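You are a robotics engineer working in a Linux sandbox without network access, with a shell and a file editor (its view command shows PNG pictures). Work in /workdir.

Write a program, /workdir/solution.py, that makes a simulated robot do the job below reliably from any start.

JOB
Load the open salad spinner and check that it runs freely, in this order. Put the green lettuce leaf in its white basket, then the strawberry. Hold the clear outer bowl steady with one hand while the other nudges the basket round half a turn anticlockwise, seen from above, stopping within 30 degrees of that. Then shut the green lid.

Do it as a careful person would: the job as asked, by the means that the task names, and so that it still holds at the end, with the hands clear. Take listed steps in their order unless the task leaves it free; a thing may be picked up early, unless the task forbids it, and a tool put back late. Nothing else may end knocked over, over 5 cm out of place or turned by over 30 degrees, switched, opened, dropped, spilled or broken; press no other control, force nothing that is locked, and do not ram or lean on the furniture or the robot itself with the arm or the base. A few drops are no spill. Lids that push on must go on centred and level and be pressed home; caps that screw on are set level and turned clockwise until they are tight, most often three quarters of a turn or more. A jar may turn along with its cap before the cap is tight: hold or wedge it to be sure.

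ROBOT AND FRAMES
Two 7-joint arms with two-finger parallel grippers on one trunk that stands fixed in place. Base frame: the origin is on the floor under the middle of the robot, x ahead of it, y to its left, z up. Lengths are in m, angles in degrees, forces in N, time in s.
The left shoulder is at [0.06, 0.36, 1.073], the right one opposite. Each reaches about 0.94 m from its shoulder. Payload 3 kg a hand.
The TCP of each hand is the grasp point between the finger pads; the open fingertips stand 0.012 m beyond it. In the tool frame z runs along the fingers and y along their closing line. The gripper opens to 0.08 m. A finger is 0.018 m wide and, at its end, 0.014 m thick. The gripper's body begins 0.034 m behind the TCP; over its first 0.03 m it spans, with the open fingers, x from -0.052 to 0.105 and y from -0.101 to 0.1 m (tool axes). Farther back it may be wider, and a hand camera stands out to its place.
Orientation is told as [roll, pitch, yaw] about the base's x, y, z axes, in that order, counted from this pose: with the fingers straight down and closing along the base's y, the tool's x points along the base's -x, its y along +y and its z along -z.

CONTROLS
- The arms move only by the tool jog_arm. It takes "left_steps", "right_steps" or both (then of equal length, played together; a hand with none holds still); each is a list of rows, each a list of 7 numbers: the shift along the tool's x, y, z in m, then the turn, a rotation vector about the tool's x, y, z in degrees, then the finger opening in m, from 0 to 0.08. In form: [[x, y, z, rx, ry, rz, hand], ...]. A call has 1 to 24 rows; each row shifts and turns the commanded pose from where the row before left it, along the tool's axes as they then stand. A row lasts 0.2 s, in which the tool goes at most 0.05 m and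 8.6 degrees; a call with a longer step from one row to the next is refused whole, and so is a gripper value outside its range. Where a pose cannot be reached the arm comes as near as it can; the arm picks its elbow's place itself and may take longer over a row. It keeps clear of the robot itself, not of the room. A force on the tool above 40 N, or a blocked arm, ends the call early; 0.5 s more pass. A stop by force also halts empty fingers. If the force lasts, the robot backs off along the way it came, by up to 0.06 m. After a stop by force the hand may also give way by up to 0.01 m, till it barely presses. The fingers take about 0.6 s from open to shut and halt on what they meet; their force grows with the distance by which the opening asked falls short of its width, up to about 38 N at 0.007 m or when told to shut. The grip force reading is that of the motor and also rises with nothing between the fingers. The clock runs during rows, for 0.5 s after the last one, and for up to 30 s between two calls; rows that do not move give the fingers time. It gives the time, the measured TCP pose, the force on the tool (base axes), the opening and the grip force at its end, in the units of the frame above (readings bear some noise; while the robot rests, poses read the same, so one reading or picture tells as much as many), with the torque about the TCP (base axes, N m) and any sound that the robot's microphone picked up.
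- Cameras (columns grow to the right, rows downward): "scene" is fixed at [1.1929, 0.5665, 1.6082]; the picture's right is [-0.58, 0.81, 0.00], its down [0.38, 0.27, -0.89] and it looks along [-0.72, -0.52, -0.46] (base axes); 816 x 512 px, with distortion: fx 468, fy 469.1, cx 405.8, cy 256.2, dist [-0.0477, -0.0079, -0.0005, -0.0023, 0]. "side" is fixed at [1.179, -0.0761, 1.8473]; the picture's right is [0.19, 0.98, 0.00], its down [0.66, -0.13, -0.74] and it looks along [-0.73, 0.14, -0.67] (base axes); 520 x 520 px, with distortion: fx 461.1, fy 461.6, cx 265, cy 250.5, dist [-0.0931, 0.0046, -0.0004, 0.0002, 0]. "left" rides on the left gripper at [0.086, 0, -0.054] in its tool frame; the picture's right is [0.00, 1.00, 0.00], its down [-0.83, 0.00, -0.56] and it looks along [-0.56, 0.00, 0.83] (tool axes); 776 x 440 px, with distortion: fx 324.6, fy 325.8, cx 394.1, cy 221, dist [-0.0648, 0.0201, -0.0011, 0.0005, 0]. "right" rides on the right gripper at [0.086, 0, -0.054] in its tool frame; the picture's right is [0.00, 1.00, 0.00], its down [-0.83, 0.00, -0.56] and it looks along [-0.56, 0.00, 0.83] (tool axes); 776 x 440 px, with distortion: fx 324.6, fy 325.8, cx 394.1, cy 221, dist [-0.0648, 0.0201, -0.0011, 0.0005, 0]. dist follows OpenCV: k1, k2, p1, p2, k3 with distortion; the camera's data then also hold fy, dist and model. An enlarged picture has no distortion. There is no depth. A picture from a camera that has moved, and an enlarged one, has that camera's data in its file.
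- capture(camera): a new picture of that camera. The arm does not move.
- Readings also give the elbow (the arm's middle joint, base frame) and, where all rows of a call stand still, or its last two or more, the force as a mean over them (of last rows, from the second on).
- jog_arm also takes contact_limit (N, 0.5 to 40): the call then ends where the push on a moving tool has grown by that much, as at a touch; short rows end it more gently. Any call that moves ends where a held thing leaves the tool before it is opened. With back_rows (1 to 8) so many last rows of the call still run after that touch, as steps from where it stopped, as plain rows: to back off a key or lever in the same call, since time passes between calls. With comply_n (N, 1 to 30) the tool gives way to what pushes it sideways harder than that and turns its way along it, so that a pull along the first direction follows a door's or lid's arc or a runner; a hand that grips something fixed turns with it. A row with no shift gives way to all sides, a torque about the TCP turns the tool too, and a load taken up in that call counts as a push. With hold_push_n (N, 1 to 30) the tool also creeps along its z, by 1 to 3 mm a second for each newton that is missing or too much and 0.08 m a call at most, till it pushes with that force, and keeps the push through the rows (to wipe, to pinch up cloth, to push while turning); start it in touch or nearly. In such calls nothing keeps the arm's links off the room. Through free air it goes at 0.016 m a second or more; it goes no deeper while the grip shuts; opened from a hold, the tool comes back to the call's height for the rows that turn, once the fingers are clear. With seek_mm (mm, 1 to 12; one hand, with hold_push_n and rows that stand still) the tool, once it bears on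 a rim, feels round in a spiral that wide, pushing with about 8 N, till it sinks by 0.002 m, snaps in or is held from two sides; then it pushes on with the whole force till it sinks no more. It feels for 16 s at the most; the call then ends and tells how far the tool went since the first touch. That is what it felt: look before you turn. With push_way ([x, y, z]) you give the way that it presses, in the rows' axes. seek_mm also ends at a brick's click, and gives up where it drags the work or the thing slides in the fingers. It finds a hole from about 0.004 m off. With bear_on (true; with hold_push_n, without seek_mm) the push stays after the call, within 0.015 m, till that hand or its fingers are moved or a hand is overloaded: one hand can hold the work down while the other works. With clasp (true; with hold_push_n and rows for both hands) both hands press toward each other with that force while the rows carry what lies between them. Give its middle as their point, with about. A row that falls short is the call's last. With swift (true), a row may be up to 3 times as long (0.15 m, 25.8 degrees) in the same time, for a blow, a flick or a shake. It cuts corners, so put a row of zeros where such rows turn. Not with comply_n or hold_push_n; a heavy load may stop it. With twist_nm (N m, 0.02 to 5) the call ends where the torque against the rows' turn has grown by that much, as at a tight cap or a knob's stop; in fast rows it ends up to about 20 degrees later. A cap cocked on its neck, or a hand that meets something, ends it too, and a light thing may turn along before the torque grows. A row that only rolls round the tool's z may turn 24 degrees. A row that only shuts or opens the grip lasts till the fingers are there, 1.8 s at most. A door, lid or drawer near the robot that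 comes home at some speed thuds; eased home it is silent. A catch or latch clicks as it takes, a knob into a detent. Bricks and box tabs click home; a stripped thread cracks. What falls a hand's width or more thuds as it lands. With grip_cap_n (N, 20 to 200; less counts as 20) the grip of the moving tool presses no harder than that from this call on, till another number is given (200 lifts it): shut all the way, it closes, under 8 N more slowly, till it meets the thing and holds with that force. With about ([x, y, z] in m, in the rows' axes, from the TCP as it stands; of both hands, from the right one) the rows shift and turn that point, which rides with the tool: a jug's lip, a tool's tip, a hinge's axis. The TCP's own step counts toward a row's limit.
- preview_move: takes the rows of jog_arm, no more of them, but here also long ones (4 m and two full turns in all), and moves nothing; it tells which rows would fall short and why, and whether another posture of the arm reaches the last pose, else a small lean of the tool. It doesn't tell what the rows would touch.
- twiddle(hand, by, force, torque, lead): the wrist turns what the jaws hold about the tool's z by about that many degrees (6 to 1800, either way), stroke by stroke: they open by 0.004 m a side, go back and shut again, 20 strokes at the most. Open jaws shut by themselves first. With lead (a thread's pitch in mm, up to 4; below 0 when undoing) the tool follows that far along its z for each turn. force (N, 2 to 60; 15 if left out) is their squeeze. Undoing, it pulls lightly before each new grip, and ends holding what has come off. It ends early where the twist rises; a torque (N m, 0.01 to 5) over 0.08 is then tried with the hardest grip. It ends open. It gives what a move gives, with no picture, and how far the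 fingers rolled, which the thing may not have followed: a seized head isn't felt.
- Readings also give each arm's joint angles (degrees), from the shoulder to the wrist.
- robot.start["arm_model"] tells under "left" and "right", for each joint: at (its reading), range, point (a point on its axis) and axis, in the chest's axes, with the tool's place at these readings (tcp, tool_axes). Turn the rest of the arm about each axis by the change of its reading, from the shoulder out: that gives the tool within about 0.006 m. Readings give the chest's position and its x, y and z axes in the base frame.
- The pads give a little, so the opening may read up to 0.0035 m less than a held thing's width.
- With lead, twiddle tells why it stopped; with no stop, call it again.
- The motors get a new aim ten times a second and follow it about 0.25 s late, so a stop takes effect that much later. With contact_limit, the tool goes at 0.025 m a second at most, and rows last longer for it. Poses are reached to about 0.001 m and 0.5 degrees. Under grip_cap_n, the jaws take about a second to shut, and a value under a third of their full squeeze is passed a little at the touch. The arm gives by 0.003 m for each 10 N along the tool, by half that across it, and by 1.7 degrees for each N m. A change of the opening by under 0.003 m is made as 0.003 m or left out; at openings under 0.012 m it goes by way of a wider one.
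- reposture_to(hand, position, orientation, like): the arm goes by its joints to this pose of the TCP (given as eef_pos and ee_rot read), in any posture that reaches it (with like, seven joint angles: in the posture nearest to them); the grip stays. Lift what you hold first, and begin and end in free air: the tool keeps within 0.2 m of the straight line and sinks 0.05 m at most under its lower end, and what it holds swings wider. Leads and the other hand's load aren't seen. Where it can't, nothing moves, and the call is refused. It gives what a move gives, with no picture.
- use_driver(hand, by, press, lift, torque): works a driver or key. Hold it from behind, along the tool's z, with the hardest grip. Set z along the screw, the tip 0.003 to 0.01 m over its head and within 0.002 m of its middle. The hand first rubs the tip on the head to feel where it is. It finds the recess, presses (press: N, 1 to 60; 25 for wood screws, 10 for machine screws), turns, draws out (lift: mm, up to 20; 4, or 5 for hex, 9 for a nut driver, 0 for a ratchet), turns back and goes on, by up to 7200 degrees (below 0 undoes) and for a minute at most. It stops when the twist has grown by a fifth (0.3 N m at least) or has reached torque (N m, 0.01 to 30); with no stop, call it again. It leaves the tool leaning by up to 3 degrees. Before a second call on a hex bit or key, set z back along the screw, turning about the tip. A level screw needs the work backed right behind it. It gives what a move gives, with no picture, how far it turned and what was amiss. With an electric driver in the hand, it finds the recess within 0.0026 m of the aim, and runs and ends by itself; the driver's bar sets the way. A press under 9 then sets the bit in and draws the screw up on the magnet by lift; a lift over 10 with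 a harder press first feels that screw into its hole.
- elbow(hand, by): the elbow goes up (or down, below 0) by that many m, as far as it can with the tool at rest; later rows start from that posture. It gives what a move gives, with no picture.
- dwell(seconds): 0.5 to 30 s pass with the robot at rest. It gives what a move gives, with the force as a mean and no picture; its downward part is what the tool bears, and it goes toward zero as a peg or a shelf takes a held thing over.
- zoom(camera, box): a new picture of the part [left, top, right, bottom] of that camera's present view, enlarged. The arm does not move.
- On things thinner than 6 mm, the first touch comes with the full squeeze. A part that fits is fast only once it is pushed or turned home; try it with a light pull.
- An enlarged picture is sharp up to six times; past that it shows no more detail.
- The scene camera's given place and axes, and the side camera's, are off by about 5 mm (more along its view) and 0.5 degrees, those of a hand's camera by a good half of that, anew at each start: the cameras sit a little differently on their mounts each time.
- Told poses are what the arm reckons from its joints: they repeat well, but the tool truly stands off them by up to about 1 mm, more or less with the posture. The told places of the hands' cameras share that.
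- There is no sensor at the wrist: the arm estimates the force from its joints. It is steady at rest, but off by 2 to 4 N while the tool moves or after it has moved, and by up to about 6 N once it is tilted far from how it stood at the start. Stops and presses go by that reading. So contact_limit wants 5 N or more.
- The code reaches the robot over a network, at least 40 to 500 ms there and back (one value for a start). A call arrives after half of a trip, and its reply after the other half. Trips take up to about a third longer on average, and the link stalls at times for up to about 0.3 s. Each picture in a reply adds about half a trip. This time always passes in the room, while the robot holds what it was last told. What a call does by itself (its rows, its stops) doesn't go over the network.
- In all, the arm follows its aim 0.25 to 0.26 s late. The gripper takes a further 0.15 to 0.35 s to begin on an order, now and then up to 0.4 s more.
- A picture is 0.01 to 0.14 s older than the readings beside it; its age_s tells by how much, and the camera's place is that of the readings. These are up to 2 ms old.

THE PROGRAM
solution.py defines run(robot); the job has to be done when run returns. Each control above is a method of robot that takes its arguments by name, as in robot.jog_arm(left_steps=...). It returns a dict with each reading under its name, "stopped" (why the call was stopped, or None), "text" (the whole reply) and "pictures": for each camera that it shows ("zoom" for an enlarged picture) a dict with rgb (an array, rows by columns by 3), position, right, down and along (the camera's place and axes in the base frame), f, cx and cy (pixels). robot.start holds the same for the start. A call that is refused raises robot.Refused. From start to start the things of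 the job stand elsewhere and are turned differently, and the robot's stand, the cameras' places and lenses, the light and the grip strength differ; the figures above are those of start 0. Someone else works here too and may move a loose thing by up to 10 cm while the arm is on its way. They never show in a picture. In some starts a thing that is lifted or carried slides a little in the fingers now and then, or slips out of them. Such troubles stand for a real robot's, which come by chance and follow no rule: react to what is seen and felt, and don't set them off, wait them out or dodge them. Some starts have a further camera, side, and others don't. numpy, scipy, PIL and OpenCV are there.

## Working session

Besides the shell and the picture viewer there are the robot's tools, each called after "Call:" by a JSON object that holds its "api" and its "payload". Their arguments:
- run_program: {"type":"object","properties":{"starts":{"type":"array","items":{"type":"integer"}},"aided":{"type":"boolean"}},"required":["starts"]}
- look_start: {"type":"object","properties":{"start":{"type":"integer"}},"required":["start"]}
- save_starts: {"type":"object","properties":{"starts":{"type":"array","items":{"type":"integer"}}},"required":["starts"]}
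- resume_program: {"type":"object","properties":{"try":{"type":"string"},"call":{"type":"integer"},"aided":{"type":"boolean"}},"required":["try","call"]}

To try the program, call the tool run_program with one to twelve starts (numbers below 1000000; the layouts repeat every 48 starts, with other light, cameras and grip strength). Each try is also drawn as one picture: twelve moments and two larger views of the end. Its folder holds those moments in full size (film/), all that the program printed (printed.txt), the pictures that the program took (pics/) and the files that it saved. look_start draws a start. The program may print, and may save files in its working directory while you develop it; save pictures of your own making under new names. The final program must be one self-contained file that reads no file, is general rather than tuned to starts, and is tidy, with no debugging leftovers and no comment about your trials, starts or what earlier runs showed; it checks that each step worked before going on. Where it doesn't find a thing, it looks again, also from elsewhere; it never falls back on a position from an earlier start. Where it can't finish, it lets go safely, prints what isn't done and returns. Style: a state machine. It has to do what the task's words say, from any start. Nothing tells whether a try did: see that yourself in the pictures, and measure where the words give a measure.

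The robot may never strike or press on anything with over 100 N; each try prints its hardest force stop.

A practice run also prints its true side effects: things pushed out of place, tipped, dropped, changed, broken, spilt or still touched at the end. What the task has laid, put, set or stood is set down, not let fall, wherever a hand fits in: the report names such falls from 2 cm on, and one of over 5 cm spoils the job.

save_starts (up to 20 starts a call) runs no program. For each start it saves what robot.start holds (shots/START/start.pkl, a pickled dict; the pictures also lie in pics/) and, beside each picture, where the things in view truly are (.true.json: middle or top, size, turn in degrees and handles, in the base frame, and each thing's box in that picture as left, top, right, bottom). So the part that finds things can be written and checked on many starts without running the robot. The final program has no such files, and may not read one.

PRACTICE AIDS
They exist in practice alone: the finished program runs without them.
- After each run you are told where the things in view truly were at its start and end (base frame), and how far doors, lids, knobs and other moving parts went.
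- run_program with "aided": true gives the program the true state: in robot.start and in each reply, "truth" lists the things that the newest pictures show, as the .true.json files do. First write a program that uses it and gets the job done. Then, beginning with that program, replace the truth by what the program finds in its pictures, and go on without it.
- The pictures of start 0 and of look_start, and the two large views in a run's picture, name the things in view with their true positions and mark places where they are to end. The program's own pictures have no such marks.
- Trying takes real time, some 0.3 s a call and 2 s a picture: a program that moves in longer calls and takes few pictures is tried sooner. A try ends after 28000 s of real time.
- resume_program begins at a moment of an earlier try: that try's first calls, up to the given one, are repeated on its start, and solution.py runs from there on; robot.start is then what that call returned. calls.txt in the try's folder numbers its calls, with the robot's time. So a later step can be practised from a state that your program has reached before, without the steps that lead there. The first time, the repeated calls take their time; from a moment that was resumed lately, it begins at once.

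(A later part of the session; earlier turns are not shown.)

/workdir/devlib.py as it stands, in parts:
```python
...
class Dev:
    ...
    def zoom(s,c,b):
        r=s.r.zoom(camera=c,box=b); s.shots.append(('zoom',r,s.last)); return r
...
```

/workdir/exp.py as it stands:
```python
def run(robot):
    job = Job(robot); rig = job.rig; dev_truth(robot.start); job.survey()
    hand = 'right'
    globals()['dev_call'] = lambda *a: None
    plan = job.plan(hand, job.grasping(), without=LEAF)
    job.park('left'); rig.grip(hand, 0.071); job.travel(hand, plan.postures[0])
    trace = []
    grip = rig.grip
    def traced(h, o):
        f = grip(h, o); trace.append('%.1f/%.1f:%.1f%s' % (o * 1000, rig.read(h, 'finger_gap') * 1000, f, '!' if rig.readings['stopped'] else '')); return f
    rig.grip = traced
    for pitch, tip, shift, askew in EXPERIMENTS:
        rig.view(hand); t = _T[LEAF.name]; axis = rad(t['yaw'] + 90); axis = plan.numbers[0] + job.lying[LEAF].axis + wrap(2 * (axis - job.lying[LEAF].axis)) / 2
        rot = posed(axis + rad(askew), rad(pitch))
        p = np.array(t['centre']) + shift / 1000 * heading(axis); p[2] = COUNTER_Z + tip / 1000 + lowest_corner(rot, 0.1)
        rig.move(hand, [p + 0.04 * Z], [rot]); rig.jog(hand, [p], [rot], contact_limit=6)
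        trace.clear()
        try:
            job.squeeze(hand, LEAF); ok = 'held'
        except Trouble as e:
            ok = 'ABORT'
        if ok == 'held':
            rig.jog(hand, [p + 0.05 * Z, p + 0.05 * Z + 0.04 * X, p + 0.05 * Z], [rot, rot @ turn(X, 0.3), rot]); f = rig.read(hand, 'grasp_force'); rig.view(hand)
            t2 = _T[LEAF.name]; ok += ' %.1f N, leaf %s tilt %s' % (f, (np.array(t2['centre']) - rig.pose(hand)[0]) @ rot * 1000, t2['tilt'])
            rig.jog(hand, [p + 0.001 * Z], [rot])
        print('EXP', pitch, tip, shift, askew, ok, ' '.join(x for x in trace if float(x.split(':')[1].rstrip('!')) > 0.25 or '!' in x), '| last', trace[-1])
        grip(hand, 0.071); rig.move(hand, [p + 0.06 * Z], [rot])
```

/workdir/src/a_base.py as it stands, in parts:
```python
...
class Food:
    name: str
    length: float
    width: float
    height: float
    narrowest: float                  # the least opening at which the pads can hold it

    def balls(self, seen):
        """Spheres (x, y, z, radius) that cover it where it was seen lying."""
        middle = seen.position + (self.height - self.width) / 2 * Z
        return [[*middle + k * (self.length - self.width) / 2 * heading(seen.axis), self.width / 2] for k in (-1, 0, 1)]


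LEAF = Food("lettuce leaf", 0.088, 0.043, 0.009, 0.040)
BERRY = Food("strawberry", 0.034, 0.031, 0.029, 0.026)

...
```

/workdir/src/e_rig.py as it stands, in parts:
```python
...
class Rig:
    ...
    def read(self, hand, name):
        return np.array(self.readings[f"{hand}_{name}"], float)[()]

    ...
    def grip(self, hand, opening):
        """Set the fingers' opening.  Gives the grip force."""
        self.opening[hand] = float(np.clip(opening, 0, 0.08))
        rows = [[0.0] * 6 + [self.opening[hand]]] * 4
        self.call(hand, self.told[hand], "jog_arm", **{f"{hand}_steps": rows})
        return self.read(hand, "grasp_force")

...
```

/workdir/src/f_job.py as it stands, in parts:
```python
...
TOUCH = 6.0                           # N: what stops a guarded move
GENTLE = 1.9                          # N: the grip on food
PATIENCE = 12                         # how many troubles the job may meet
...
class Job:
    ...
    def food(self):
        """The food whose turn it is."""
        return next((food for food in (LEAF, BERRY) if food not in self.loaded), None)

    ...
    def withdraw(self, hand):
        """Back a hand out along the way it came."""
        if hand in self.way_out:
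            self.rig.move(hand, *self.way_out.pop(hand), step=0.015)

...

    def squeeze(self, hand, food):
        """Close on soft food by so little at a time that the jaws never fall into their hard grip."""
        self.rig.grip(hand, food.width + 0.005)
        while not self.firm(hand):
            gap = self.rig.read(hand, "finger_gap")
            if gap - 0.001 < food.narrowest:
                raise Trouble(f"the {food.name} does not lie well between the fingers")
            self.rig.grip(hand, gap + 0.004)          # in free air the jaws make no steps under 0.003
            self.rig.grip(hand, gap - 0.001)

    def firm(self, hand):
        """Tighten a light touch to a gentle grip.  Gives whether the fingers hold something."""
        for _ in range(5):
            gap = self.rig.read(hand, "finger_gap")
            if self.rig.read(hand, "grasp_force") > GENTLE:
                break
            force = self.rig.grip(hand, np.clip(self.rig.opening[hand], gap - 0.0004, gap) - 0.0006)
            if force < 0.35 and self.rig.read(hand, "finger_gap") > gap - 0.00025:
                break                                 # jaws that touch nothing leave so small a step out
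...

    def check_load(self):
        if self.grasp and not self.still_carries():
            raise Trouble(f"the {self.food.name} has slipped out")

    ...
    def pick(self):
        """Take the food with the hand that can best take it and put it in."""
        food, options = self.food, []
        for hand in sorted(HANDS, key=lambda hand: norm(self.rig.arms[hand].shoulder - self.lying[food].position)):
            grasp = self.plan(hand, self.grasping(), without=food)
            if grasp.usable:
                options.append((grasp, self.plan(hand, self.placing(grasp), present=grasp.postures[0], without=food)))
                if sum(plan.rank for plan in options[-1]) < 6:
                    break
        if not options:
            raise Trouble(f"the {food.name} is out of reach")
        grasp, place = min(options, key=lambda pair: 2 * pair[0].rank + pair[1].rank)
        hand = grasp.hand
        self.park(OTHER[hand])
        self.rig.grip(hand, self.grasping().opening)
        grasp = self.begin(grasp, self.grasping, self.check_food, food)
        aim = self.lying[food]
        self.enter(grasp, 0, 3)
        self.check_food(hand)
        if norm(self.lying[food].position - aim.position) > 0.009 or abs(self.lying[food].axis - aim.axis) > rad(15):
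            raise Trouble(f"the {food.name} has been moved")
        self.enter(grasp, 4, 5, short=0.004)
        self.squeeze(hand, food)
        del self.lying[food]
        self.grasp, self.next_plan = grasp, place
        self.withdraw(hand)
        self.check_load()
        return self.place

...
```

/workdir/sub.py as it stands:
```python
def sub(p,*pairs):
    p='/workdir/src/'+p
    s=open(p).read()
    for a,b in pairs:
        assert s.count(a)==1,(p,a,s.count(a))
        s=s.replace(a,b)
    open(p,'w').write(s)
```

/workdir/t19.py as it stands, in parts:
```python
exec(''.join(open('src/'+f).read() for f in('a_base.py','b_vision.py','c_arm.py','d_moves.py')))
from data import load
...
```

Call:
{"api": "run_program", "payload": {"starts": [2], "aided": true}}

```text
start 2: the program ran to its end; ended at 895 s after 483 calls; force stops 0; side effects: leaf broken; picture: runs/019_start2/film.png
truly, at the start (base frame, m): lettuce leaf middle [0.543, -0.353, 0.904], turned -79.0 degrees; salad spinner basket top [0.653, 0.162, 0.916], turned 116.0 degrees; strawberry middle [0.583, 0.387, 0.914], turned 49.0 degrees; salad spinner middle [0.646, 0.159, 0.964], turned 116.0 degrees; salad spinner basket middle [0.653, 0.162, 0.947], turned to -0.0 degrees (shut 0.0, open 360.0); salad spinner lid middle [0.498, 0.086, 1.158], turned to 105.0 degrees (shut 0.0, open 105.0); salad spinner crank middle [0.466, 0.07, 1.103], turned to -0.0 degrees (shut 0.0, open 360.0)
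truly, at the end (base frame, m): lettuce leaf middle [0.541, -0.352, 0.904], turned -78.0 degrees; salad spinner basket top [0.653, 0.162, 0.916], turned 116.0 degrees; strawberry middle [0.583, 0.387, 0.914], turned 49.0 degrees; salad spinner middle [0.646, 0.159, 0.964], turned 116.0 degrees; salad spinner basket middle [0.653, 0.162, 0.947], turned to -0.0 degrees (shut 0.0, open 360.0); salad spinner lid middle [0.498, 0.086, 1.158], turned to 105.0 degrees (shut 0.0, open 105.0); tumbler middle [0.87, -0.35, 0.953], turned 90.0 degrees; plain brew bottle middle [0.9, -0.22, 1.014], turned -90.0 degrees; orange half middle [0.887, -0.53, 0.923], turned 90.0 degrees; plain brew bottle middle [0.9, -0.145, 1.014], turned -90.0 degrees; dinner plate middle [0.93, -0.53, 0.912], turned 90.0 degrees; orange half middle [0.952, -0.492, 0.923], turned 90.0 degrees; tumbler middle [0.98, -0.34, 0.953], turned 90.0 degrees; salad spinner crank middle [0.466, 0.07, 1.103], turned to -0.0 degrees (shut 0.0, open 360.0)
truly, parts that move: salad spinner basket turns from 0 (shut) to 360 (open) degrees: -0 at the start, -0 to -0 on the way, -0 at the end; salad spinner lid turns from 0 (shut) to 105 (open) degrees: 105 at the start, 105 to 105 on the way, 105 at the end; salad spinner crank turns from 0 (shut) to 360 (open) degrees: -0 at the start, -0 to -0 on the way, -0 at the end
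        truth leaf ([0.543, -0.353, 0.904], -79.0, 0) | strawberry ([0.583, 0.387, 0.914], 49.0, 0) | spinner ([0.646, 0.159, 0.964], 116.0, 0) | basket -0.0 | lid 105.0
    spinner score 3.00
    spinner [0.6503 0.1621] -153.9 ERR [-2.7  0.1] -0.3
    food lettuce leaf [ 0.5445 -0.3543] 9 w 4.05 eyes 4 ERR [ 1.5 -1.3] -2
    food strawberry [0.582  0.3865] 0 w 4.06 eyes 4 ERR [-1.  -0.5] 0
    plan grasping right cost 0.40 fault 0.0000 [ 0.003 -0.018  0.     0.     0.     0.003  0.004] [ -0.  -8.   1. 136.   0.  51.  -8.]
EXP 0 2 0 0 ABORT 41.0/41.2:0.7 | last 39.8/40.7:0.1
        truth leaf ([0.542, -0.353, 0.904], -79.0, 0)
EXP 0 1 0 0 ABORT  | last 40.1/40.7:0.0
EXP 0 3 0 0 ABORT  | last 40.1/40.7:0.0
EXP 0 1 8 0 ABORT  | last 39.2/39.8:0.0
EXP 0 1 -8 0 ABORT  | last 40.1/40.7:0.1
EXP 0 1 0 10 ABORT  | last 40.1/40.7:0.1
        truth leaf ([0.541, -0.352, 0.904], -78.0, 0)
EXP 0 1 14 0 ABORT  | last 40.1/40.7:0.1
EXP 0 1 -14 0 ABORT  | last 40.1/40.7:0.1
EXP 15 1 0 0 ABORT  | last 40.1/40.7:0.0
EXP -15 1 0 0 ABORT  | last 40.3/40.9:0.0
EXP 25 1 0 0 ABORT  | last 40.3/40.9:0.1
EXP -25 1 0 0 ABORT  | last 40.1/40.7:0.0
EXP -35 1 0 0 ABORT  | last 40.1/40.7:0.1
EXP -35 0.3 0 0 ABORT  | last 40.1/40.7:0.0
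EXP -25 2 0 0 ABORT  | last 40.1/40.7:0.1
EXP -35 2 0 0 ABORT  | last 40.1/40.7:0.1
EXP -25 3 0 0 ABORT  | last 40.1/40.7:0.1
```

```bash
cd /workdir && sed -n 1,45p runs/019_start2/calls.txt | tr '\n' ';'; ls runs/019_start2/pics | head; cat > solution.py <<'EOF'
def run(robot):
    s = robot.start
    print('Q', s['time_s'], s['right_finger_gap'], s['right_grasp_force'], s['stopped'])
    r = robot.capture(camera='right')
    print([t for t in r.get('truth', []) if 'leaf' in t['name']])
EOF
```

```text
1 5.1 s reposture_to;2 7.1 s reposture_to;3 9.2 s jog_arm;4 11.0 s reposture_to;5 12.9 s reposture_to;6 13.3 s capture;7 15.0 s jog_arm;8 17.6 s jog_arm;9 19.7 s jog_arm;10 21.4 s jog_arm;11 23.6 s jog_arm;12 25.5 s jog_arm;13 27.2 s jog_arm;14 29.3 s jog_arm;15 31.4 s jog_arm;16 33.1 s jog_arm;17 35.2 s jog_arm;18 37.3 s jog_arm;19 39.0 s jog_arm;20 40.8 s jog_arm;21 42.7 s jog_arm;22 44.4 s jog_arm;23 46.5 s jog_arm;24 48.7 s jog_arm;25 50.4 s jog_arm;26 52.4 s jog_arm;27 54.5 s jog_arm;28 56.2 s jog_arm;29 58.2 s jog_arm;30 60.1 s jog_arm;31 62.5 s jog_arm;32 64.3 s jog_arm;33 66.4 s jog_arm;34 67.9 s jog_arm;35 68.3 s capture;36 69.7 s jog_arm;37 72.2 s jog_arm;38 74.3 s jog_arm;39 76.0 s jog_arm;40 77.8 s jog_arm;41 79.9 s jog_arm;42 81.6 s jog_arm;43 83.7 s jog_arm;44 85.6 s jog_arm;45 87.3 s jog_arm;000_left.json
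000_left.png
000_right.json
000_right.png
000_scene.json
000_scene.png
000_side.json
000_side.png
008_right.json
008_right.png
```

Call:
{"api": "resume_program", "payload": {"try": "runs/019_start2", "call": 30, "aided": true}}

```text
start 2: the program ran to its end; ended at 61 s after 1 calls; force stops 0; side effects: leaf is still touched; picture: runs/020_start2/film.png
truly, at the start (base frame, m): lettuce leaf middle [0.543, -0.353, 0.904], turned -79.0 degrees; salad spinner basket top [0.653, 0.162, 0.916], turned 116.0 degrees; strawberry middle [0.583, 0.387, 0.914], turned 49.0 degrees; salad spinner middle [0.646, 0.159, 0.964], turned 116.0 degrees; salad spinner basket middle [0.653, 0.162, 0.947], turned to -0.0 degrees (shut 0.0, open 360.0); salad spinner lid middle [0.498, 0.086, 1.158], turned to 105.0 degrees (shut 0.0, open 105.0); salad spinner crank middle [0.466, 0.07, 1.103], turned to -0.0 degrees (shut 0.0, open 360.0)
truly, at the end (base frame, m): lettuce leaf middle [0.543, -0.353, 0.905], turned -79.0 degrees; salad spinner basket top [0.653, 0.162, 0.916], turned 116.0 degrees; strawberry middle [0.583, 0.387, 0.914], turned 49.0 degrees; salad spinner middle [0.646, 0.159, 0.964], turned 116.0 degrees; salad spinner basket middle [0.653, 0.162, 0.947], turned to -0.0 degrees (shut 0.0, open 360.0); salad spinner lid middle [0.498, 0.086, 1.158], turned to 105.0 degrees (shut 0.0, open 105.0); tumbler middle [0.87, -0.35, 0.953], turned 90.0 degrees; orange half middle [0.887, -0.53, 0.923], turned 90.0 degrees; plain brew bottle middle [0.9, -0.22, 1.014], turned -90.0 degrees; plain brew bottle middle [0.9, -0.145, 1.014], turned -90.0 degrees; dinner plate middle [0.93, -0.53, 0.912], turned 90.0 degrees; orange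 half middle [0.952, -0.492, 0.923], turned 90.0 degrees; tumbler middle [0.98, -0.34, 0.953], turned 90.0 degrees
truly, parts that move: salad spinner basket turns from 0 (shut) to 360 (open) degrees: -0 at the start, -0 to -0 on the way, -0 at the end; salad spinner lid turns from 0 (shut) to 105 (open) degrees: 105 at the start, 105 to 105 on the way, 105 at the end; salad spinner crank turns from 0 (shut) to 360 (open) degrees: -0 at the start, -0 to -0 on the way, -0 at the end
Q 60.1 0.0412 1.1 None
[{'name': 'lettuce leaf', 'centre': [0.543, -0.353, 0.905], 'size': [0.044, 0.09, 0.009], 'yaw': -79.0, 'tilt': 0, 'foot_top_z': [0.9, 0.909]}]
```

Call:
{"api": "resume_program", "payload": {"try": "runs/019_start2", "call": 33, "aided": true}}

```text
start 2: the program ran to its end; ended at 67 s after 1 calls; force stops 0; side effects: leaf broken; picture: runs/021_start2/film.png
truly, at the start (base frame, m): lettuce leaf middle [0.543, -0.353, 0.904], turned -79.0 degrees; salad spinner basket top [0.653, 0.162, 0.916], turned 116.0 degrees; strawberry middle [0.583, 0.387, 0.914], turned 49.0 degrees; salad spinner middle [0.646, 0.159, 0.964], turned 116.0 degrees; salad spinner basket middle [0.653, 0.162, 0.947], turned to -0.0 degrees (shut 0.0, open 360.0); salad spinner lid middle [0.498, 0.086, 1.158], turned to 105.0 degrees (shut 0.0, open 105.0); salad spinner crank middle [0.466, 0.07, 1.103], turned to -0.0 degrees (shut 0.0, open 360.0)
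truly, at the end (base frame, m): lettuce leaf middle [0.542, -0.353, 0.904], turned -79.0 degrees; salad spinner basket top [0.653, 0.162, 0.916], turned 116.0 degrees; strawberry middle [0.583, 0.387, 0.914], turned 49.0 degrees; salad spinner middle [0.646, 0.159, 0.964], turned 116.0 degrees; salad spinner basket middle [0.653, 0.162, 0.947], turned to -0.0 degrees (shut 0.0, open 360.0); salad spinner lid middle [0.498, 0.086, 1.158], turned to 105.0 degrees (shut 0.0, open 105.0); tumbler middle [0.87, -0.35, 0.953], turned 90.0 degrees; orange half middle [0.887, -0.53, 0.923], turned 90.0 degrees; plain brew bottle middle [0.9, -0.22, 1.014], turned -90.0 degrees; plain brew bottle middle [0.9, -0.145, 1.014], turned -90.0 degrees; dinner plate middle [0.93, -0.53, 0.912], turned 90.0 degrees; orange half middle [0.952, -0.492, 0.923], turned 90.0 degrees; tumbler middle [0.98, -0.34, 0.953], turned 90.0 degrees
truly, parts that move: salad spinner basket turns from 0 (shut) to 360 (open) degrees: -0 at the start, -0 to -0 on the way, -0 at the end; salad spinner lid turns from 0 (shut) to 105 (open) degrees: 105 at the start, 105 to 105 on the way, 105 at the end; salad spinner crank turns from 0 (shut) to 360 (open) degrees: -0 at the start, -0 to -0 on the way, -0 at the end
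Q 66.4 0.0708 0.1 None
[{'name': 'lettuce leaf', 'centre': [0.542, -0.353, 0.904], 'size': [0.044, 0.09, 0.009], 'yaw': -79.0, 'tilt': 0, 'foot_top_z': [0.9, 0.909]}]
```

```bash
cd /workdir && cat > solution.py <<'EOF'
import numpy as np
def run(robot):
    def grip(o, n=4):
        r = robot.jog_arm(right_steps=[[0.0] * 6 + [o]] * n)
        print('%.1f ask %.1f gap %.1f %.1f N F %s' % (r['time_s'], o * 1000, r['right_finger_gap'] * 1000, r['right_grasp_force'], r['right_wrist_force']), r['stopped'] or '', [l for l in r['text'].split('\n') if not l.startswith(('left', 'right', 'time', 'chest'))])
        return r
    def shot():
        robot.zoom(camera='right', box=[294, 250, 494, 400])
    grip(0.048); shot()
    for g in (46, 45, 44, 43, 42, 41):
        grip((g + 5) / 1000); grip(g / 1000); grip(g / 1000); shot()
    grip(0.0404, 1); grip(0.0404, 1); grip(0.0404, 1); shot()
    grip(0.05); shot()
EOF
```

```text
(no output)
```

Call:
{"api": "resume_program", "payload": {"try": "runs/019_start2", "call": 8, "aided": true}}

```text
start 2: the program ran to its end; ended at 71 s after 32 calls; force stops 0; side effects: none; picture: runs/022_start2/film.png
truly, at the start (base frame, m): lettuce leaf middle [0.543, -0.353, 0.904], turned -79.0 degrees; salad spinner basket top [0.653, 0.162, 0.916], turned 116.0 degrees; strawberry middle [0.583, 0.387, 0.914], turned 49.0 degrees; salad spinner middle [0.646, 0.159, 0.964], turned 116.0 degrees; salad spinner basket middle [0.653, 0.162, 0.947], turned to -0.0 degrees (shut 0.0, open 360.0); salad spinner lid middle [0.498, 0.086, 1.158], turned to 105.0 degrees (shut 0.0, open 105.0); salad spinner crank middle [0.466, 0.07, 1.103], turned to -0.0 degrees (shut 0.0, open 360.0)
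truly, at the end (base frame, m): lettuce leaf middle [0.543, -0.353, 0.904], turned -79.0 degrees; salad spinner basket top [0.653, 0.162, 0.916], turned 116.0 degrees; strawberry middle [0.583, 0.387, 0.914], turned 49.0 degrees; salad spinner middle [0.646, 0.159, 0.964], turned 116.0 degrees; salad spinner basket middle [0.653, 0.162, 0.947], turned to -0.0 degrees (shut 0.0, open 360.0); salad spinner lid middle [0.498, 0.086, 1.158], turned to 105.0 degrees (shut 0.0, open 105.0); tumbler middle [0.87, -0.35, 0.953], turned 90.0 degrees; orange half middle [0.887, -0.53, 0.923], turned 90.0 degrees; plain brew bottle middle [0.9, -0.22, 1.014], turned -90.0 degrees; plain brew bottle middle [0.9, -0.145, 1.014], turned -90.0 degrees; dinner plate middle [0.93, -0.53, 0.912], turned 90.0 degrees; orange half middle [0.952, -0.492, 0.923], turned 90.0 degrees; tumbler middle [0.98, -0.34, 0.953], turned 90.0 degrees
truly, parts that move: salad spinner basket turns from 0 (shut) to 360 (open) degrees: -0 at the start, -0 to -0 on the way, -0 at the end; salad spinner lid turns from 0 (shut) to 105 (open) degrees: 105 at the start, 105 to 105 on the way, 105 at the end; salad spinner crank turns from 0 (shut) to 360 (open) degrees: -0 at the start, -0 to -0 on the way, -0 at the end
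19.7 ask 48.0 gap 48.0 0.1 N F [1.1, 1.3, 1.5]  []
22.1 ask 51.0 gap 51.0 0.0 N F [1.1, 1.3, 1.5]  []
24.0 ask 46.0 gap 46.1 0.1 N F [1.1, 1.3, 1.5]  []
25.7 ask 46.0 gap 46.1 0.1 N F [1.1, 1.3, 1.5]  []
28.4 ask 50.0 gap 50.0 0.0 N F [1.1, 1.3, 1.5]  []
30.5 ask 45.0 gap 44.9 0.1 N F [1.1, 1.3, 1.5]  []
32.3 ask 45.0 gap 44.9 0.0 N F [1.0, 1.3, 1.5]  []
35.1 ask 49.0 gap 49.0 0.1 N F [1.0, 1.4, 1.5]  []
37.2 ask 44.0 gap 44.0 0.1 N F [1.1, 1.3, 1.5]  []
39.0 ask 44.0 gap 44.0 0.0 N F [1.0, 1.3, 1.5]  []
41.5 ask 48.0 gap 48.0 0.1 N F [1.0, 1.3, 1.5]  []
43.5 ask 43.0 gap 43.0 0.1 N F [1.0, 1.3, 1.5]  []
45.2 ask 43.0 gap 43.0 0.0 N F [1.0, 1.3, 1.5]  []
47.9 ask 47.0 gap 47.0 0.1 N F [1.0, 1.3, 1.5]  []
50.1 ask 42.0 gap 42.0 0.1 N F [1.0, 1.4, 1.5]  []
51.8 ask 42.0 gap 42.0 0.0 N F [1.0, 1.3, 1.4]  []
54.3 ask 46.0 gap 46.1 0.0 N F [1.0, 1.4, 1.5]  []
60.8 ask 41.0 gap 41.2 0.7 N F [1.0, 1.3, 1.5]  []
62.5 ask 41.0 gap 41.2 1.0 N F [1.0, 1.3, 1.5]  []
65.0 ask 40.4 gap 40.6 1.6 N F [1.0, 1.4, 1.4]  []
66.1 ask 40.4 gap 40.6 1.8 N F [1.0, 1.3, 1.5]  []
67.2 ask 40.4 gap 40.6 2.0 N F [1.0, 1.3, 1.4]  []
69.8 ask 50.0 gap 49.6 0.1 N F [1.0, 1.4, 1.5]  []
```

```bash
cd /workdir && cat > solution.py <<'EOF'
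import numpy as np
def run(robot):
    st = dict(t=robot.start['time_s'], out=[])
    def grip(o, n=4):
        r = robot.jog_arm(right_steps=[[0.0] * 6 + [o / 1000]] * n)
        st['g'], st['f'], st['dt'], st['t'] = r['right_finger_gap'] * 1000, r['right_grasp_force'], r['time_s'] - st['t'], r['time_s']
        st['last'] = '%.1fx%d>%.1f:%.1fN(%.1fs)%s' % (o, n, st['g'], st['f'], st['dt'], '!' if r['stopped'] else '')
        return st['f']
    g = 41
    for trial in range(24):
        while True:
            grip(g + 5, 1); grip(g, 1)
            if st['f'] > 0.3 or g < 33: break
            g -= 1
        out = [st['last']]
        n = (1, 1, 1, 1, 1, 1, 4, 4, 4, 4, 4, 4)[trial % 12]
        ask = st['g'] - 0.8
        grip(ask, n); out.append(st['last']); grip(ask, 1); out.append(st['last'])
        print(trial, *out)
EOF
```

```text
(no output)
```

Call:
{"api": "resume_program", "payload": {"try": "runs/019_start2", "call": 30}}

```text
start 2: the program ran to its end; ended at 239 s after 114 calls; force stops 0; side effects: leaf broken; picture: runs/023_start2/film.png
truly, at the start (base frame, m): lettuce leaf middle [0.543, -0.353, 0.904], turned -79.0 degrees; salad spinner basket top [0.653, 0.162, 0.916], turned 116.0 degrees; strawberry middle [0.583, 0.387, 0.914], turned 49.0 degrees; salad spinner middle [0.646, 0.159, 0.964], turned 116.0 degrees; salad spinner basket middle [0.653, 0.162, 0.947], turned to -0.0 degrees (shut 0.0, open 360.0); salad spinner lid middle [0.498, 0.086, 1.158], turned to 105.0 degrees (shut 0.0, open 105.0); salad spinner crank middle [0.466, 0.07, 1.103], turned to -0.0 degrees (shut 0.0, open 360.0)
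truly, at the end (base frame, m): lettuce leaf middle [0.54, -0.354, 0.904], turned -79.0 degrees; salad spinner basket top [0.653, 0.162, 0.916], turned 116.0 degrees; strawberry middle [0.583, 0.387, 0.914], turned 49.0 degrees; salad spinner middle [0.646, 0.159, 0.964], turned 116.0 degrees; salad spinner basket middle [0.653, 0.162, 0.947], turned to -0.0 degrees (shut 0.0, open 360.0); salad spinner lid middle [0.498, 0.086, 1.158], turned to 105.0 degrees (shut 0.0, open 105.0); tumbler middle [0.87, -0.35, 0.953], turned 90.0 degrees; orange half middle [0.887, -0.53, 0.923], turned 90.0 degrees; plain brew bottle middle [0.9, -0.22, 1.014], turned -90.0 degrees; plain brew bottle middle [0.9, -0.145, 1.014], turned -90.0 degrees; dinner plate middle [0.93, -0.53, 0.912], turned 90.0 degrees; orange half middle [0.952, -0.492, 0.923], turned 90.0 degrees; tumbler middle [0.98, -0.34, 0.953], turned 90.0 degrees
truly, parts that move: salad spinner basket turns from 0 (shut) to 360 (open) degrees: -0 at the start, -0 to -0 on the way, -0 at the end; salad spinner lid turns from 0 (shut) to 105 (open) degrees: 105 at the start, 105 to 105 on the way, 105 at the end; salad spinner crank turns from 0 (shut) to 360 (open) degrees: -0 at the start, -0 to -0 on the way, -0 at the end
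0 38.0x1>36.5:4.1N(1.8s) 35.7x1>36.5:4.2N(1.1s) 35.7x1>36.5:4.0N(1.2s)
1 38.0x1>36.5:3.7N(1.8s) 35.7x1>31.6:24.2N(1.2s)! 35.7x1>36.0:0.7N(1.1s)
2 35.0x1>34.9:0.9N(2.3s) 34.1x1>34.4:2.1N(2.0s) 34.1x1>34.4:1.9N(1.2s)
3 34.0x1>33.0:4.6N(1.3s) 32.2x1>33.0:3.8N(1.1s) 32.2x1>33.0:4.4N(1.2s)
4 34.0x1>33.0:4.2N(1.6s) 32.2x1>33.0:4.6N(1.1s) 32.2x1>33.0:4.2N(1.1s)
5 34.0x1>32.9:4.9N(1.5s) 32.1x1>32.9:4.3N(1.2s) 32.1x1>32.9:4.2N(1.1s)
6 34.0x1>34.3:1.6N(1.4s) 33.5x4>34.0:0.4N(2.4s) 33.5x1>29.4:23.4N(0.9s)!
7 34.0x1>33.7:0.6N(1.6s) 32.9x4>33.0:1.7N(1.9s) 32.9x1>33.0:1.4N(1.1s)
8 33.0x1>31.6:4.7N(1.7s) 30.8x4>31.6:4.2N(1.7s) 30.8x1>31.6:4.0N(1.2s)
9 33.0x1>33.0:1.3N(1.5s) 32.2x4>32.2:1.4N(2.7s) 32.2x1>32.2:1.6N(1.1s)
10 32.0x1>30.8:4.3N(1.4s) 30.0x4>30.8:5.1N(1.7s) 30.0x1>30.8:3.9N(1.1s)
11 32.0x1>32.2:1.3N(1.4s) 31.4x4>31.5:1.6N(2.7s) 31.4x1>31.5:1.5N(1.1s)
12 32.0x1>30.4:4.0N(1.5s) 29.6x1>30.4:4.5N(1.4s)! 29.6x1>30.4:4.1N(1.1s)
13 32.0x1>32.3:0.1N(2.0s) 31.5x1>31.6:1.2N(2.0s) 31.5x1>31.6:1.5N(1.1s)
14 32.0x1>31.9:1.3N(1.5s) 31.1x1>31.4:1.9N(2.1s) 31.1x1>31.4:2.0N(1.1s)
15 32.0x1>32.3:0.3N(6.0s) 31.5x1>31.9:0.0N(1.8s) 31.5x1>32.1:0.0N(1.8s)
16 32.0x1>32.1:0.3N(1.6s) 31.3x1>31.4:1.7N(1.8s) 31.3x1>31.4:0.8N(1.2s)
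17 32.0x1>32.3:0.1N(1.3s) 31.5x1>32.3:0.0N(1.1s) 31.5x1>32.3:0.0N(1.2s)
18 32.0x1>32.3:0.1N(1.5s) 31.5x4>32.3:0.1N(1.7s) 31.5x1>32.3:0.1N(1.1s)
19 32.0x1>32.3:0.1N(1.5s) 31.5x4>32.3:0.1N(1.7s) 31.5x1>32.3:0.1N(1.1s)
20 32.0x1>32.3:0.0N(1.5s) 31.5x4>32.3:0.0N(1.8s) 31.5x1>32.3:0.0N(1.1s)
21 32.0x1>32.3:0.0N(1.3s) 31.5x4>32.3:0.0N(1.7s) 31.5x1>32.3:0.1N(1.1s)
22 32.0x1>32.3:0.0N(1.6s) 31.5x4>32.3:0.1N(1.7s) 31.5x1>32.3:0.1N(1.1s)
23 32.0x1>32.3:0.0N(1.3s) 31.5x4>32.3:0.0N(1.7s) 31.5x1>32.3:0.0N(1.1s)
```

```bash
cd /workdir && cat > solution.py <<'EOF'
import numpy as np
def run(robot):
    st = dict(t=robot.start['time_s'])
    def show(tag, r):
        print(tag, '>%.1f:%.1fN(%.1fs)' % (r['right_finger_gap'] * 1000, r['right_grasp_force'], r['time_s'] - st['t']), r['stopped'] or ''); st['t'] = r['time_s']
    def grip(o, n=4, **k):
        show('%.1fx%d' % (o, n), robot.jog_arm(right_steps=[[0.0] * 6 + [o / 1000]] * n, **k))
    r = robot.preview_move(right_steps=[[0.0] * 6 + [0.05]]); print(list(r), r['text'][:300])
    grip(48, grip_cap_n=20)
    grip(0, grip_cap_n=20)
    grip(0); grip(0)
    grip(60)
EOF
```

```text
(no output)
```

Call:
{"api": "resume_program", "payload": {"try": "runs/019_start2", "call": 8}}

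```text
start 2: the program ran to its end; ended at 29 s after 6 calls; force stops 0; side effects: none; picture: runs/024_start2/film.png
truly, at the start (base frame, m): lettuce leaf middle [0.543, -0.353, 0.904], turned -79.0 degrees; salad spinner basket top [0.653, 0.162, 0.916], turned 116.0 degrees; strawberry middle [0.583, 0.387, 0.914], turned 49.0 degrees; salad spinner middle [0.646, 0.159, 0.964], turned 116.0 degrees; salad spinner basket middle [0.653, 0.162, 0.947], turned to -0.0 degrees (shut 0.0, open 360.0); salad spinner lid middle [0.498, 0.086, 1.158], turned to 105.0 degrees (shut 0.0, open 105.0); salad spinner crank middle [0.466, 0.07, 1.103], turned to -0.0 degrees (shut 0.0, open 360.0)
truly, at the end (base frame, m): lettuce leaf middle [0.542, -0.353, 0.904], turned -79.0 degrees; salad spinner basket top [0.653, 0.162, 0.916], turned 116.0 degrees; strawberry middle [0.583, 0.387, 0.914], turned 49.0 degrees; salad spinner middle [0.646, 0.159, 0.964], turned 116.0 degrees; salad spinner basket middle [0.653, 0.162, 0.947], turned to -0.0 degrees (shut 0.0, open 360.0); salad spinner lid middle [0.498, 0.086, 1.158], turned to 105.0 degrees (shut 0.0, open 105.0); tumbler middle [0.87, -0.35, 0.953], turned 90.0 degrees; orange half middle [0.887, -0.53, 0.923], turned 90.0 degrees; plain brew bottle middle [0.9, -0.22, 1.014], turned -90.0 degrees; plain brew bottle middle [0.9, -0.145, 1.014], turned -90.0 degrees; dinner plate middle [0.93, -0.53, 0.912], turned 90.0 degrees; orange half middle [0.952, -0.492, 0.923], turned 90.0 degrees; tumbler middle [0.98, -0.34, 0.953], turned 90.0 degrees
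truly, parts that move: salad spinner basket turns from 0 (shut) to 360 (open) degrees: -0 at the start, -0 to -0 on the way, -0 at the end; salad spinner lid turns from 0 (shut) to 105 (open) degrees: 105 at the start, 105 to 105 on the way, 105 at the end; salad spinner crank turns from 0 (shut) to 360 (open) degrees: -0 at the start, -0 to -0 on the way, -0 at the end
['stopped', 'text', 'every row is in reach', 'pictures'] every row is in reach
48.0x4 >48.2:0.1N(3.1s) 
0.0x4 >35.6:19.4N(2.3s) 
0.0x4 >35.0:17.5N(1.8s) 
0.0x4 >35.0:17.1N(1.7s) 
60.0x4 >60.1:0.0N(2.1s)
```

```bash
cd /workdir && cat > solution.py <<'EOF'
import numpy as np
def run(robot):
    st = dict(t=robot.start['time_s'])
    def grip(o, n=2, **k):
        r = robot.jog_arm(right_steps=[[0.0] * 6 + [o / 1000]] * n, **k)
        st['g'], st['f'], st['dt'], st['t'] = r['right_finger_gap'] * 1000, r['right_grasp_force'], r['time_s'] - st['t'], r['time_s']
        return '%.1f>%.1f:%.1fN(%.1fs)%s' % (o, st['g'], st['f'], st['dt'], '!' if r['stopped'] else '')
    print(grip(56, grip_cap_n=20))
    print(*[grip(o) for o in (60, 55.5, 60, 55.2, 60, 54.8, 60, 54.5, 59.5, 54.2, 58.7, 53.7, 58.2, 53.3)], sep='\n')
    for g in (43, 42.5, 42, 41.5, 41.5, 41, 41, 41, 41, 40.5, 40.5, 40.5, 40.5, 40.5, 40.5, 41, 40, 40, 40, 41):
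        print(grip(g + 4), grip(g), grip(g, 1), grip(g, 1))
    grip(60)
EOF
```

```text
(no output)
```

Call:
{"api": "resume_program", "payload": {"try": "runs/019_start2", "call": 8}}

```text
start 2: the program ran to its end; ended at 155 s after 96 calls; force stops 0; side effects: none; picture: runs/025_start2/film.png
truly, at the start (base frame, m): lettuce leaf middle [0.543, -0.353, 0.904], turned -79.0 degrees; salad spinner basket top [0.653, 0.162, 0.916], turned 116.0 degrees; strawberry middle [0.583, 0.387, 0.914], turned 49.0 degrees; salad spinner middle [0.646, 0.159, 0.964], turned 116.0 degrees; salad spinner basket middle [0.653, 0.162, 0.947], turned to -0.0 degrees (shut 0.0, open 360.0); salad spinner lid middle [0.498, 0.086, 1.158], turned to 105.0 degrees (shut 0.0, open 105.0); salad spinner crank middle [0.466, 0.07, 1.103], turned to -0.0 degrees (shut 0.0, open 360.0)
truly, at the end (base frame, m): lettuce leaf middle [0.542, -0.353, 0.904], turned -79.0 degrees; salad spinner basket top [0.653, 0.162, 0.916], turned 116.0 degrees; strawberry middle [0.583, 0.387, 0.914], turned 49.0 degrees; salad spinner middle [0.646, 0.159, 0.964], turned 116.0 degrees; salad spinner basket middle [0.653, 0.162, 0.947], turned to -0.0 degrees (shut 0.0, open 360.0); salad spinner lid middle [0.498, 0.086, 1.158], turned to 105.0 degrees (shut 0.0, open 105.0); tumbler middle [0.87, -0.35, 0.953], turned 90.0 degrees; orange half middle [0.887, -0.53, 0.923], turned 90.0 degrees; plain brew bottle middle [0.9, -0.22, 1.014], turned -90.0 degrees; plain brew bottle middle [0.9, -0.145, 1.014], turned -90.0 degrees; dinner plate middle [0.93, -0.53, 0.912], turned 90.0 degrees; orange half middle [0.952, -0.492, 0.923], turned 90.0 degrees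; tumbler middle [0.98, -0.34, 0.953], turned 90.0 degrees
truly, parts that move: salad spinner basket turns from 0 (shut) to 360 (open) degrees: -0 at the start, -0 to -0 on the way, -0 at the end; salad spinner lid turns from 0 (shut) to 105 (open) degrees: 105 at the start, 105 to 105 on the way, 105 at the end; salad spinner crank turns from 0 (shut) to 360 (open) degrees: -0 at the start, -0 to -0 on the way, -0 at the end
56.0>56.0:0.1N(1.9s)
60.0>60.1:0.2N(1.9s)
55.5>55.0:0.1N(1.5s)
60.0>60.1:0.0N(1.5s)
55.2>55.0:0.0N(1.6s)
60.0>60.1:0.1N(1.5s)
54.8>56.0:0.1N(1.7s)
60.0>60.1:0.1N(1.8s)
54.5>56.0:0.2N(1.5s)
59.5>58.9:0.1N(1.9s)
54.2>54.0:0.0N(1.5s)
58.7>58.9:0.1N(1.6s)
53.7>55.0:0.1N(1.5s)
58.2>58.0:0.1N(1.3s)
53.3>53.1:0.0N(1.5s)
47.0>47.0:0.0N(1.7s) 43.0>43.0:0.0N(1.4s) 43.0>43.0:0.0N(1.1s) 43.0>43.0:0.0N(1.1s)
46.5>47.0:0.0N(1.3s) 42.5>43.0:0.1N(1.7s) 42.5>43.0:0.0N(1.1s) 42.5>43.0:0.0N(1.2s)
46.0>46.1:0.1N(1.8s) 42.0>42.0:0.0N(1.8s) 42.0>42.0:0.1N(1.2s) 42.0>42.0:0.0N(1.1s)
45.5>46.1:0.1N(1.9s) 41.5>42.0:0.1N(1.7s) 41.5>42.0:0.0N(1.1s) 41.5>42.0:0.0N(1.2s)
45.5>46.1:0.1N(1.8s) 41.5>42.0:0.0N(1.8s) 41.5>42.0:0.0N(1.1s) 41.5>42.0:0.1N(1.1s)
45.0>44.9:0.1N(1.3s) 41.0>41.2:0.8N(1.3s) 41.0>41.2:0.3N(1.1s) 41.0>41.2:0.9N(1.1s)
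45.0>45.1:0.0N(1.9s) 41.0>41.2:0.1N(2.2s) 41.0>41.2:0.1N(1.2s) 41.0>41.2:0.1N(1.1s)
45.0>45.1:0.2N(1.3s) 41.0>41.2:0.0N(1.7s) 41.0>41.2:0.0N(1.2s) 41.0>41.2:0.0N(1.1s)
45.0>45.1:0.1N(1.3s) 41.0>41.2:0.0N(1.7s) 41.0>41.2:0.1N(1.2s) 41.0>41.2:0.1N(1.1s)
44.5>44.1:0.1N(1.8s) 40.5>40.0:0.1N(1.9s) 40.5>40.0:0.0N(1.1s) 40.5>40.0:0.1N(1.1s)
44.5>44.1:0.2N(1.7s) 40.5>40.0:0.1N(1.9s) 40.5>40.0:0.0N(1.1s) 40.5>40.0:0.1N(1.2s)
44.5>44.1:0.1N(1.5s) 40.5>40.0:0.1N(1.8s) 40.5>40.0:0.0N(1.2s) 40.5>40.0:0.1N(1.1s)
44.5>44.1:0.1N(1.6s) 40.5>40.0:0.1N(1.8s) 40.5>40.0:0.1N(1.2s) 40.5>40.0:0.0N(1.1s)
44.5>44.1:0.1N(1.7s) 40.5>40.0:0.1N(1.8s) 40.5>40.0:0.1N(1.2s) 40.5>40.0:0.0N(1.1s)
44.5>44.1:0.0N(1.8s) 40.5>40.0:0.0N(1.3s) 40.5>40.0:0.0N(1.1s) 40.5>40.0:0.1N(1.1s)
45.0>45.1:0.1N(1.7s) 41.0>41.2:0.1N(1.8s) 41.0>41.2:0.1N(1.1s) 41.0>41.2:0.0N(1.2s)
44.0>44.1:0.1N(1.3s) 40.0>40.0:0.0N(1.7s) 40.0>40.0:0.0N(1.2s) 40.0>40.0:0.0N(1.1s)
44.0>44.1:0.0N(1.3s) 40.0>40.0:0.0N(1.5s) 40.0>40.0:0.0N(1.2s) 40.0>40.0:0.1N(1.1s)
44.0>44.1:0.0N(1.4s) 40.0>40.0:0.1N(1.5s) 40.0>40.0:0.1N(1.1s) 40.0>40.0:0.0N(1.2s)
45.0>45.1:0.1N(1.7s) 41.0>41.2:0.0N(1.5s) 41.0>41.2:0.1N(1.1s) 41.0>41.2:0.0N(1.1s)
```

```bash
cd /workdir && export OMP_NUM_THREADS=1 OPENBLAS_NUM_THREADS=1 && python - <<'EOF'
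import re
from sub import sub
s=open('src/f_job.py').read()
a=s.index("    def squeeze(self"); b=s.index("    def check_load(self")
s=s[:a]+'''    def squeeze(self, hand, food):
        """Close on soft food a millimetre at a time, till a light touch holds it."""
        for opening in food.width + 0.001 * np.arange(4, -4, -1):
            self.rig.grip(hand, opening + 0.004)      # the jaws make no steps under 0.003
            if self.rig.grip(hand, opening) > GENTLE:
                return

    def still_carries(self):
        """Whether the food is in hand.  Where a light touch does not hold it, the fingers shut on it."""
        hand = self.grasp.hand
        if not (self.rig.read(hand, "grasp_force") > GENTLE / 2
                or any(self.rig.grip(hand, self.rig.opening[hand]) > GENTLE / 2 for _ in range(2))):
            self.rig.grip(hand, 0.0)
        if self.rig.read(hand, "finger_gap") < 0.006:
            self.grasp = None
        return self.grasp is not None

'''+s[b:]
open('src/f_job.py','w').write(s)
sub('f_job.py',("GENTLE = 1.9                          # N: the grip on food","GENTLE = 0.9                          # N: the least grip on food"),
("""        self.grasp, self.next_plan = grasp, place
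        self.withdraw(hand)
""","""        self.grasp, self.next_plan = grasp, place
        self.check_load()
        self.withdraw(hand)
"""))
sub('a_base.py',("    narrowest: float                  # the least opening at which the pads can hold it\n",""),(', 0.040)',')'),('0.029, 0.026)','0.029)'))
sub('e_rig.py',('''        """Set the fingers' opening.  Gives the grip force."""''','''        """Set the fingers' opening, with the grip capped as low as it goes.  Gives the grip force."""'''),
 ('''"jog_arm", **{f"{hand}_steps": rows})
        return''','''"jog_arm", grip_cap_n=20, **{f"{hand}_steps": rows})
        return'''),("[self.opening[hand]]] * 4","[self.opening[hand]]] * 3"))
s=open('exp.py').read()
s=s.replace("job.squeeze(hand, LEAF); ok = 'held'","job.squeeze(hand, LEAF); job.grasp = plan; job.check_load(); ok = 'held'")
open('exp.py','w').write(s)
EOF
python build.py && cat exp.py >> solution.py && cat >> solution.py <<'EOF'
EXPERIMENTS = [(-25, 1, 0, 0), (-35, 1, 0, 0), (25, 1, 0, 0), (0, 2, 0, 0), (0, 1, 8, 0), (0, 1, -8, 0), (0, 1, 0, 10), (0, 3, 0, 0), (0, 1, 14, 0), (0, 1, -14, 0),
   (-15, 1, 0, 0), (-25, 1, 0, 0), (-35, 1, 0, 0), (-35, 0.3, 0, 0), (-25, 2, 0, 0), (-35, 2, 0, 0), (-25, 3, 0, 0)]
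EOF
```

```text
1443 lines
```

Call:
{"api": "run_program", "payload": {"starts": [2], "aided": true}}

```text
start 2: the program ran to its end; ended at 761 s after 448 calls; force stops 0; side effects: leaf broken; picture: runs/026_start2/film.png
truly, at the start (base frame, m): lettuce leaf middle [0.543, -0.353, 0.904], turned -79.0 degrees; salad spinner basket top [0.653, 0.162, 0.916], turned 116.0 degrees; strawberry middle [0.583, 0.387, 0.914], turned 49.0 degrees; salad spinner middle [0.646, 0.159, 0.964], turned 116.0 degrees; salad spinner basket middle [0.653, 0.162, 0.947], turned to -0.0 degrees (shut 0.0, open 360.0); salad spinner lid middle [0.498, 0.086, 1.158], turned to 105.0 degrees (shut 0.0, open 105.0); salad spinner crank middle [0.466, 0.07, 1.103], turned to -0.0 degrees (shut 0.0, open 360.0)
truly, at the end (base frame, m): lettuce leaf middle [0.673, -0.337, 0.903], turned -91.0 degrees; salad spinner basket top [0.653, 0.162, 0.916], turned 116.0 degrees; strawberry middle [0.583, 0.387, 0.914], turned 49.0 degrees; salad spinner middle [0.646, 0.159, 0.964], turned 116.0 degrees; salad spinner basket middle [0.653, 0.162, 0.947], turned to -0.0 degrees (shut 0.0, open 360.0); salad spinner lid middle [0.498, 0.086, 1.158], turned to 105.0 degrees (shut 0.0, open 105.0); tumbler middle [0.87, -0.35, 0.953], turned 90.0 degrees; plain brew bottle middle [0.9, -0.22, 1.014], turned -90.0 degrees; plain brew bottle middle [0.9, -0.145, 1.014], turned -90.0 degrees; orange half middle [0.887, -0.53, 0.923], turned 90.0 degrees; tumbler middle [0.98, -0.34, 0.953], turned 90.0 degrees; plain brew bottle middle [0.985, -0.22, 1.014], turned -90.0 degrees; orange half middle [0.952, -0.492, 0.923], turned 90.0 degrees; dinner plate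 middle [0.93, -0.53, 0.912], turned 90.0 degrees; plain brew bottle middle [0.985, -0.145, 1.014], turned -90.0 degrees; orange half middle [0.952, -0.568, 0.923], turned 90.0 degrees
truly, parts that move: salad spinner basket turns from 0 (shut) to 360 (open) degrees: -0 at the start, -0 to -0 on the way, -0 at the end; salad spinner lid turns from 0 (shut) to 105 (open) degrees: 105 at the start, 105 to 105 on the way, 105 at the end; salad spinner crank turns from 0 (shut) to 360 (open) degrees: -0 at the start, -0 to -0 on the way, -0 at the end
eld 0.2 N, leaf [7.8118 0.5532 8.6   ] tilt 0 40.0/40.0:0.3 40.0/40.0:0.4 40.0/40.0:0.9 | last 40.0/40.0:0.9
        truth leaf ([0.599, -0.344, 0.904], -81.0, 0)
        truth leaf ([0.599, -0.343, 0.954], -81.0, 0)
EXP 0 1 -8 0 held 18.8 N, leaf [-8.0351  0.8289  8.3   ] tilt 0 0.0/29.0:19.2 | last 0.0/29.0:19.2
        truth leaf ([0.599, -0.344, 0.904], -81.0, 0)
        truth leaf ([0.598, -0.341, 0.954], -80.0, 0)
EXP 0 1 0 10 held 18.8 N, leaf [0.4107 2.4721 8.4   ] tilt 0 0.0/33.5:18.3 | last 0.0/33.5:18.3
        truth leaf ([0.598, -0.342, 0.904], -80.0, 0)
        truth leaf ([0.597, -0.341, 0.954], -80.0, 0)
EXP 0 3 0 0 held 19.9 N, leaf [ 0.7975  0.6512 10.4   ] tilt 0 0.0/33.0:19.5 | last 0.0/33.0:19.5
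        truth leaf ([0.597, -0.342, 0.904], -80.0, 0)
        truth leaf ([0.597, -0.341, 0.954], -80.0, 0)
EXP 0 1 14 0 held 19.3 N, leaf [14.2946  0.7377  8.9   ] tilt 0 0.0/34.0:19.2 | last 0.0/34.0:19.2
        truth leaf ([0.597, -0.342, 0.904], -80.0, 0)
        truth leaf ([0.596, -0.341, 0.954], -80.0, 0)
EXP 0 1 -14 0 held 20.2 N, leaf [-12.9142   0.6277   8.6   ] tilt 0 0.0/25.5:20.3 | last 0.0/25.5:20.3
        truth leaf ([0.596, -0.342, 0.904], -80.0, 0)
        truth leaf ([0.596, -0.342, 0.954], -80.0, 0)
EXP -15 1 0 0 held 19.7 N, leaf [ 2.562  -0.1161  9.8733] tilt 0 0.0/33.5:20.0 | last 0.0/33.5:20.0
        truth leaf ([0.596, -0.342, 0.904], -80.0, 0)
        truth leaf ([0.595, -0.341, 0.954], -80.0, 0)
EXP -25 1 0 0 held 18.9 N, leaf [4.9073 1.2871 9.6282] tilt 0 0.0/33.7:19.2 | last 0.0/33.7:19.2
        truth leaf ([0.596, -0.341, 0.904], -80.0, 0)
        truth leaf ([0.599, -0.343, 0.955], -64.0, 3)
EXP -35 1 0 0 held 18.0 N, leaf [ 3.7243 -2.1681  9.5999] tilt 3 0.0/32.9:18.2 | last 0.0/32.9:18.2
        truth leaf ([0.599, -0.342, 0.904], -64.0, 0)
        truth leaf ([0.601, -0.337, 0.955], -78.0, 5)
EXP -35 0.3 0 0 held 17.5 N, leaf [ 2.6421  3.0708 11.4564] tilt 5 51.0/52.5:0.8 0.0/32.6:17.3 | last 0.0/32.6:17.3
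        truth leaf ([0.601, -0.338, 0.904], -78.0, 0)
        truth leaf ([0.606, -0.336, 0.957], -80.0, 0)
EXP -25 2 0 0 held 18.3 N, leaf [-0.9279  0.8791 10.8045] tilt 0 0.0/31.5:18.3 | last 0.0/31.5:18.3
        truth leaf ([0.606, -0.336, 0.904], -80.0, 0)
EXP -35 2 0 0 ABORT  | last 0.0/0.0:0.0
        truth leaf ([0.664, -0.324, 0.904], -79.0, 0)
        truth leaf ([0.669, -0.323, 0.966], -169.0, 90)
EXP -25 3 0 0 held 22.2 N, leaf [-4.2551 -0.5564  3.6393] tilt 90 0.0/6.7:22.2 | last 0.0/6.7:22.2
```

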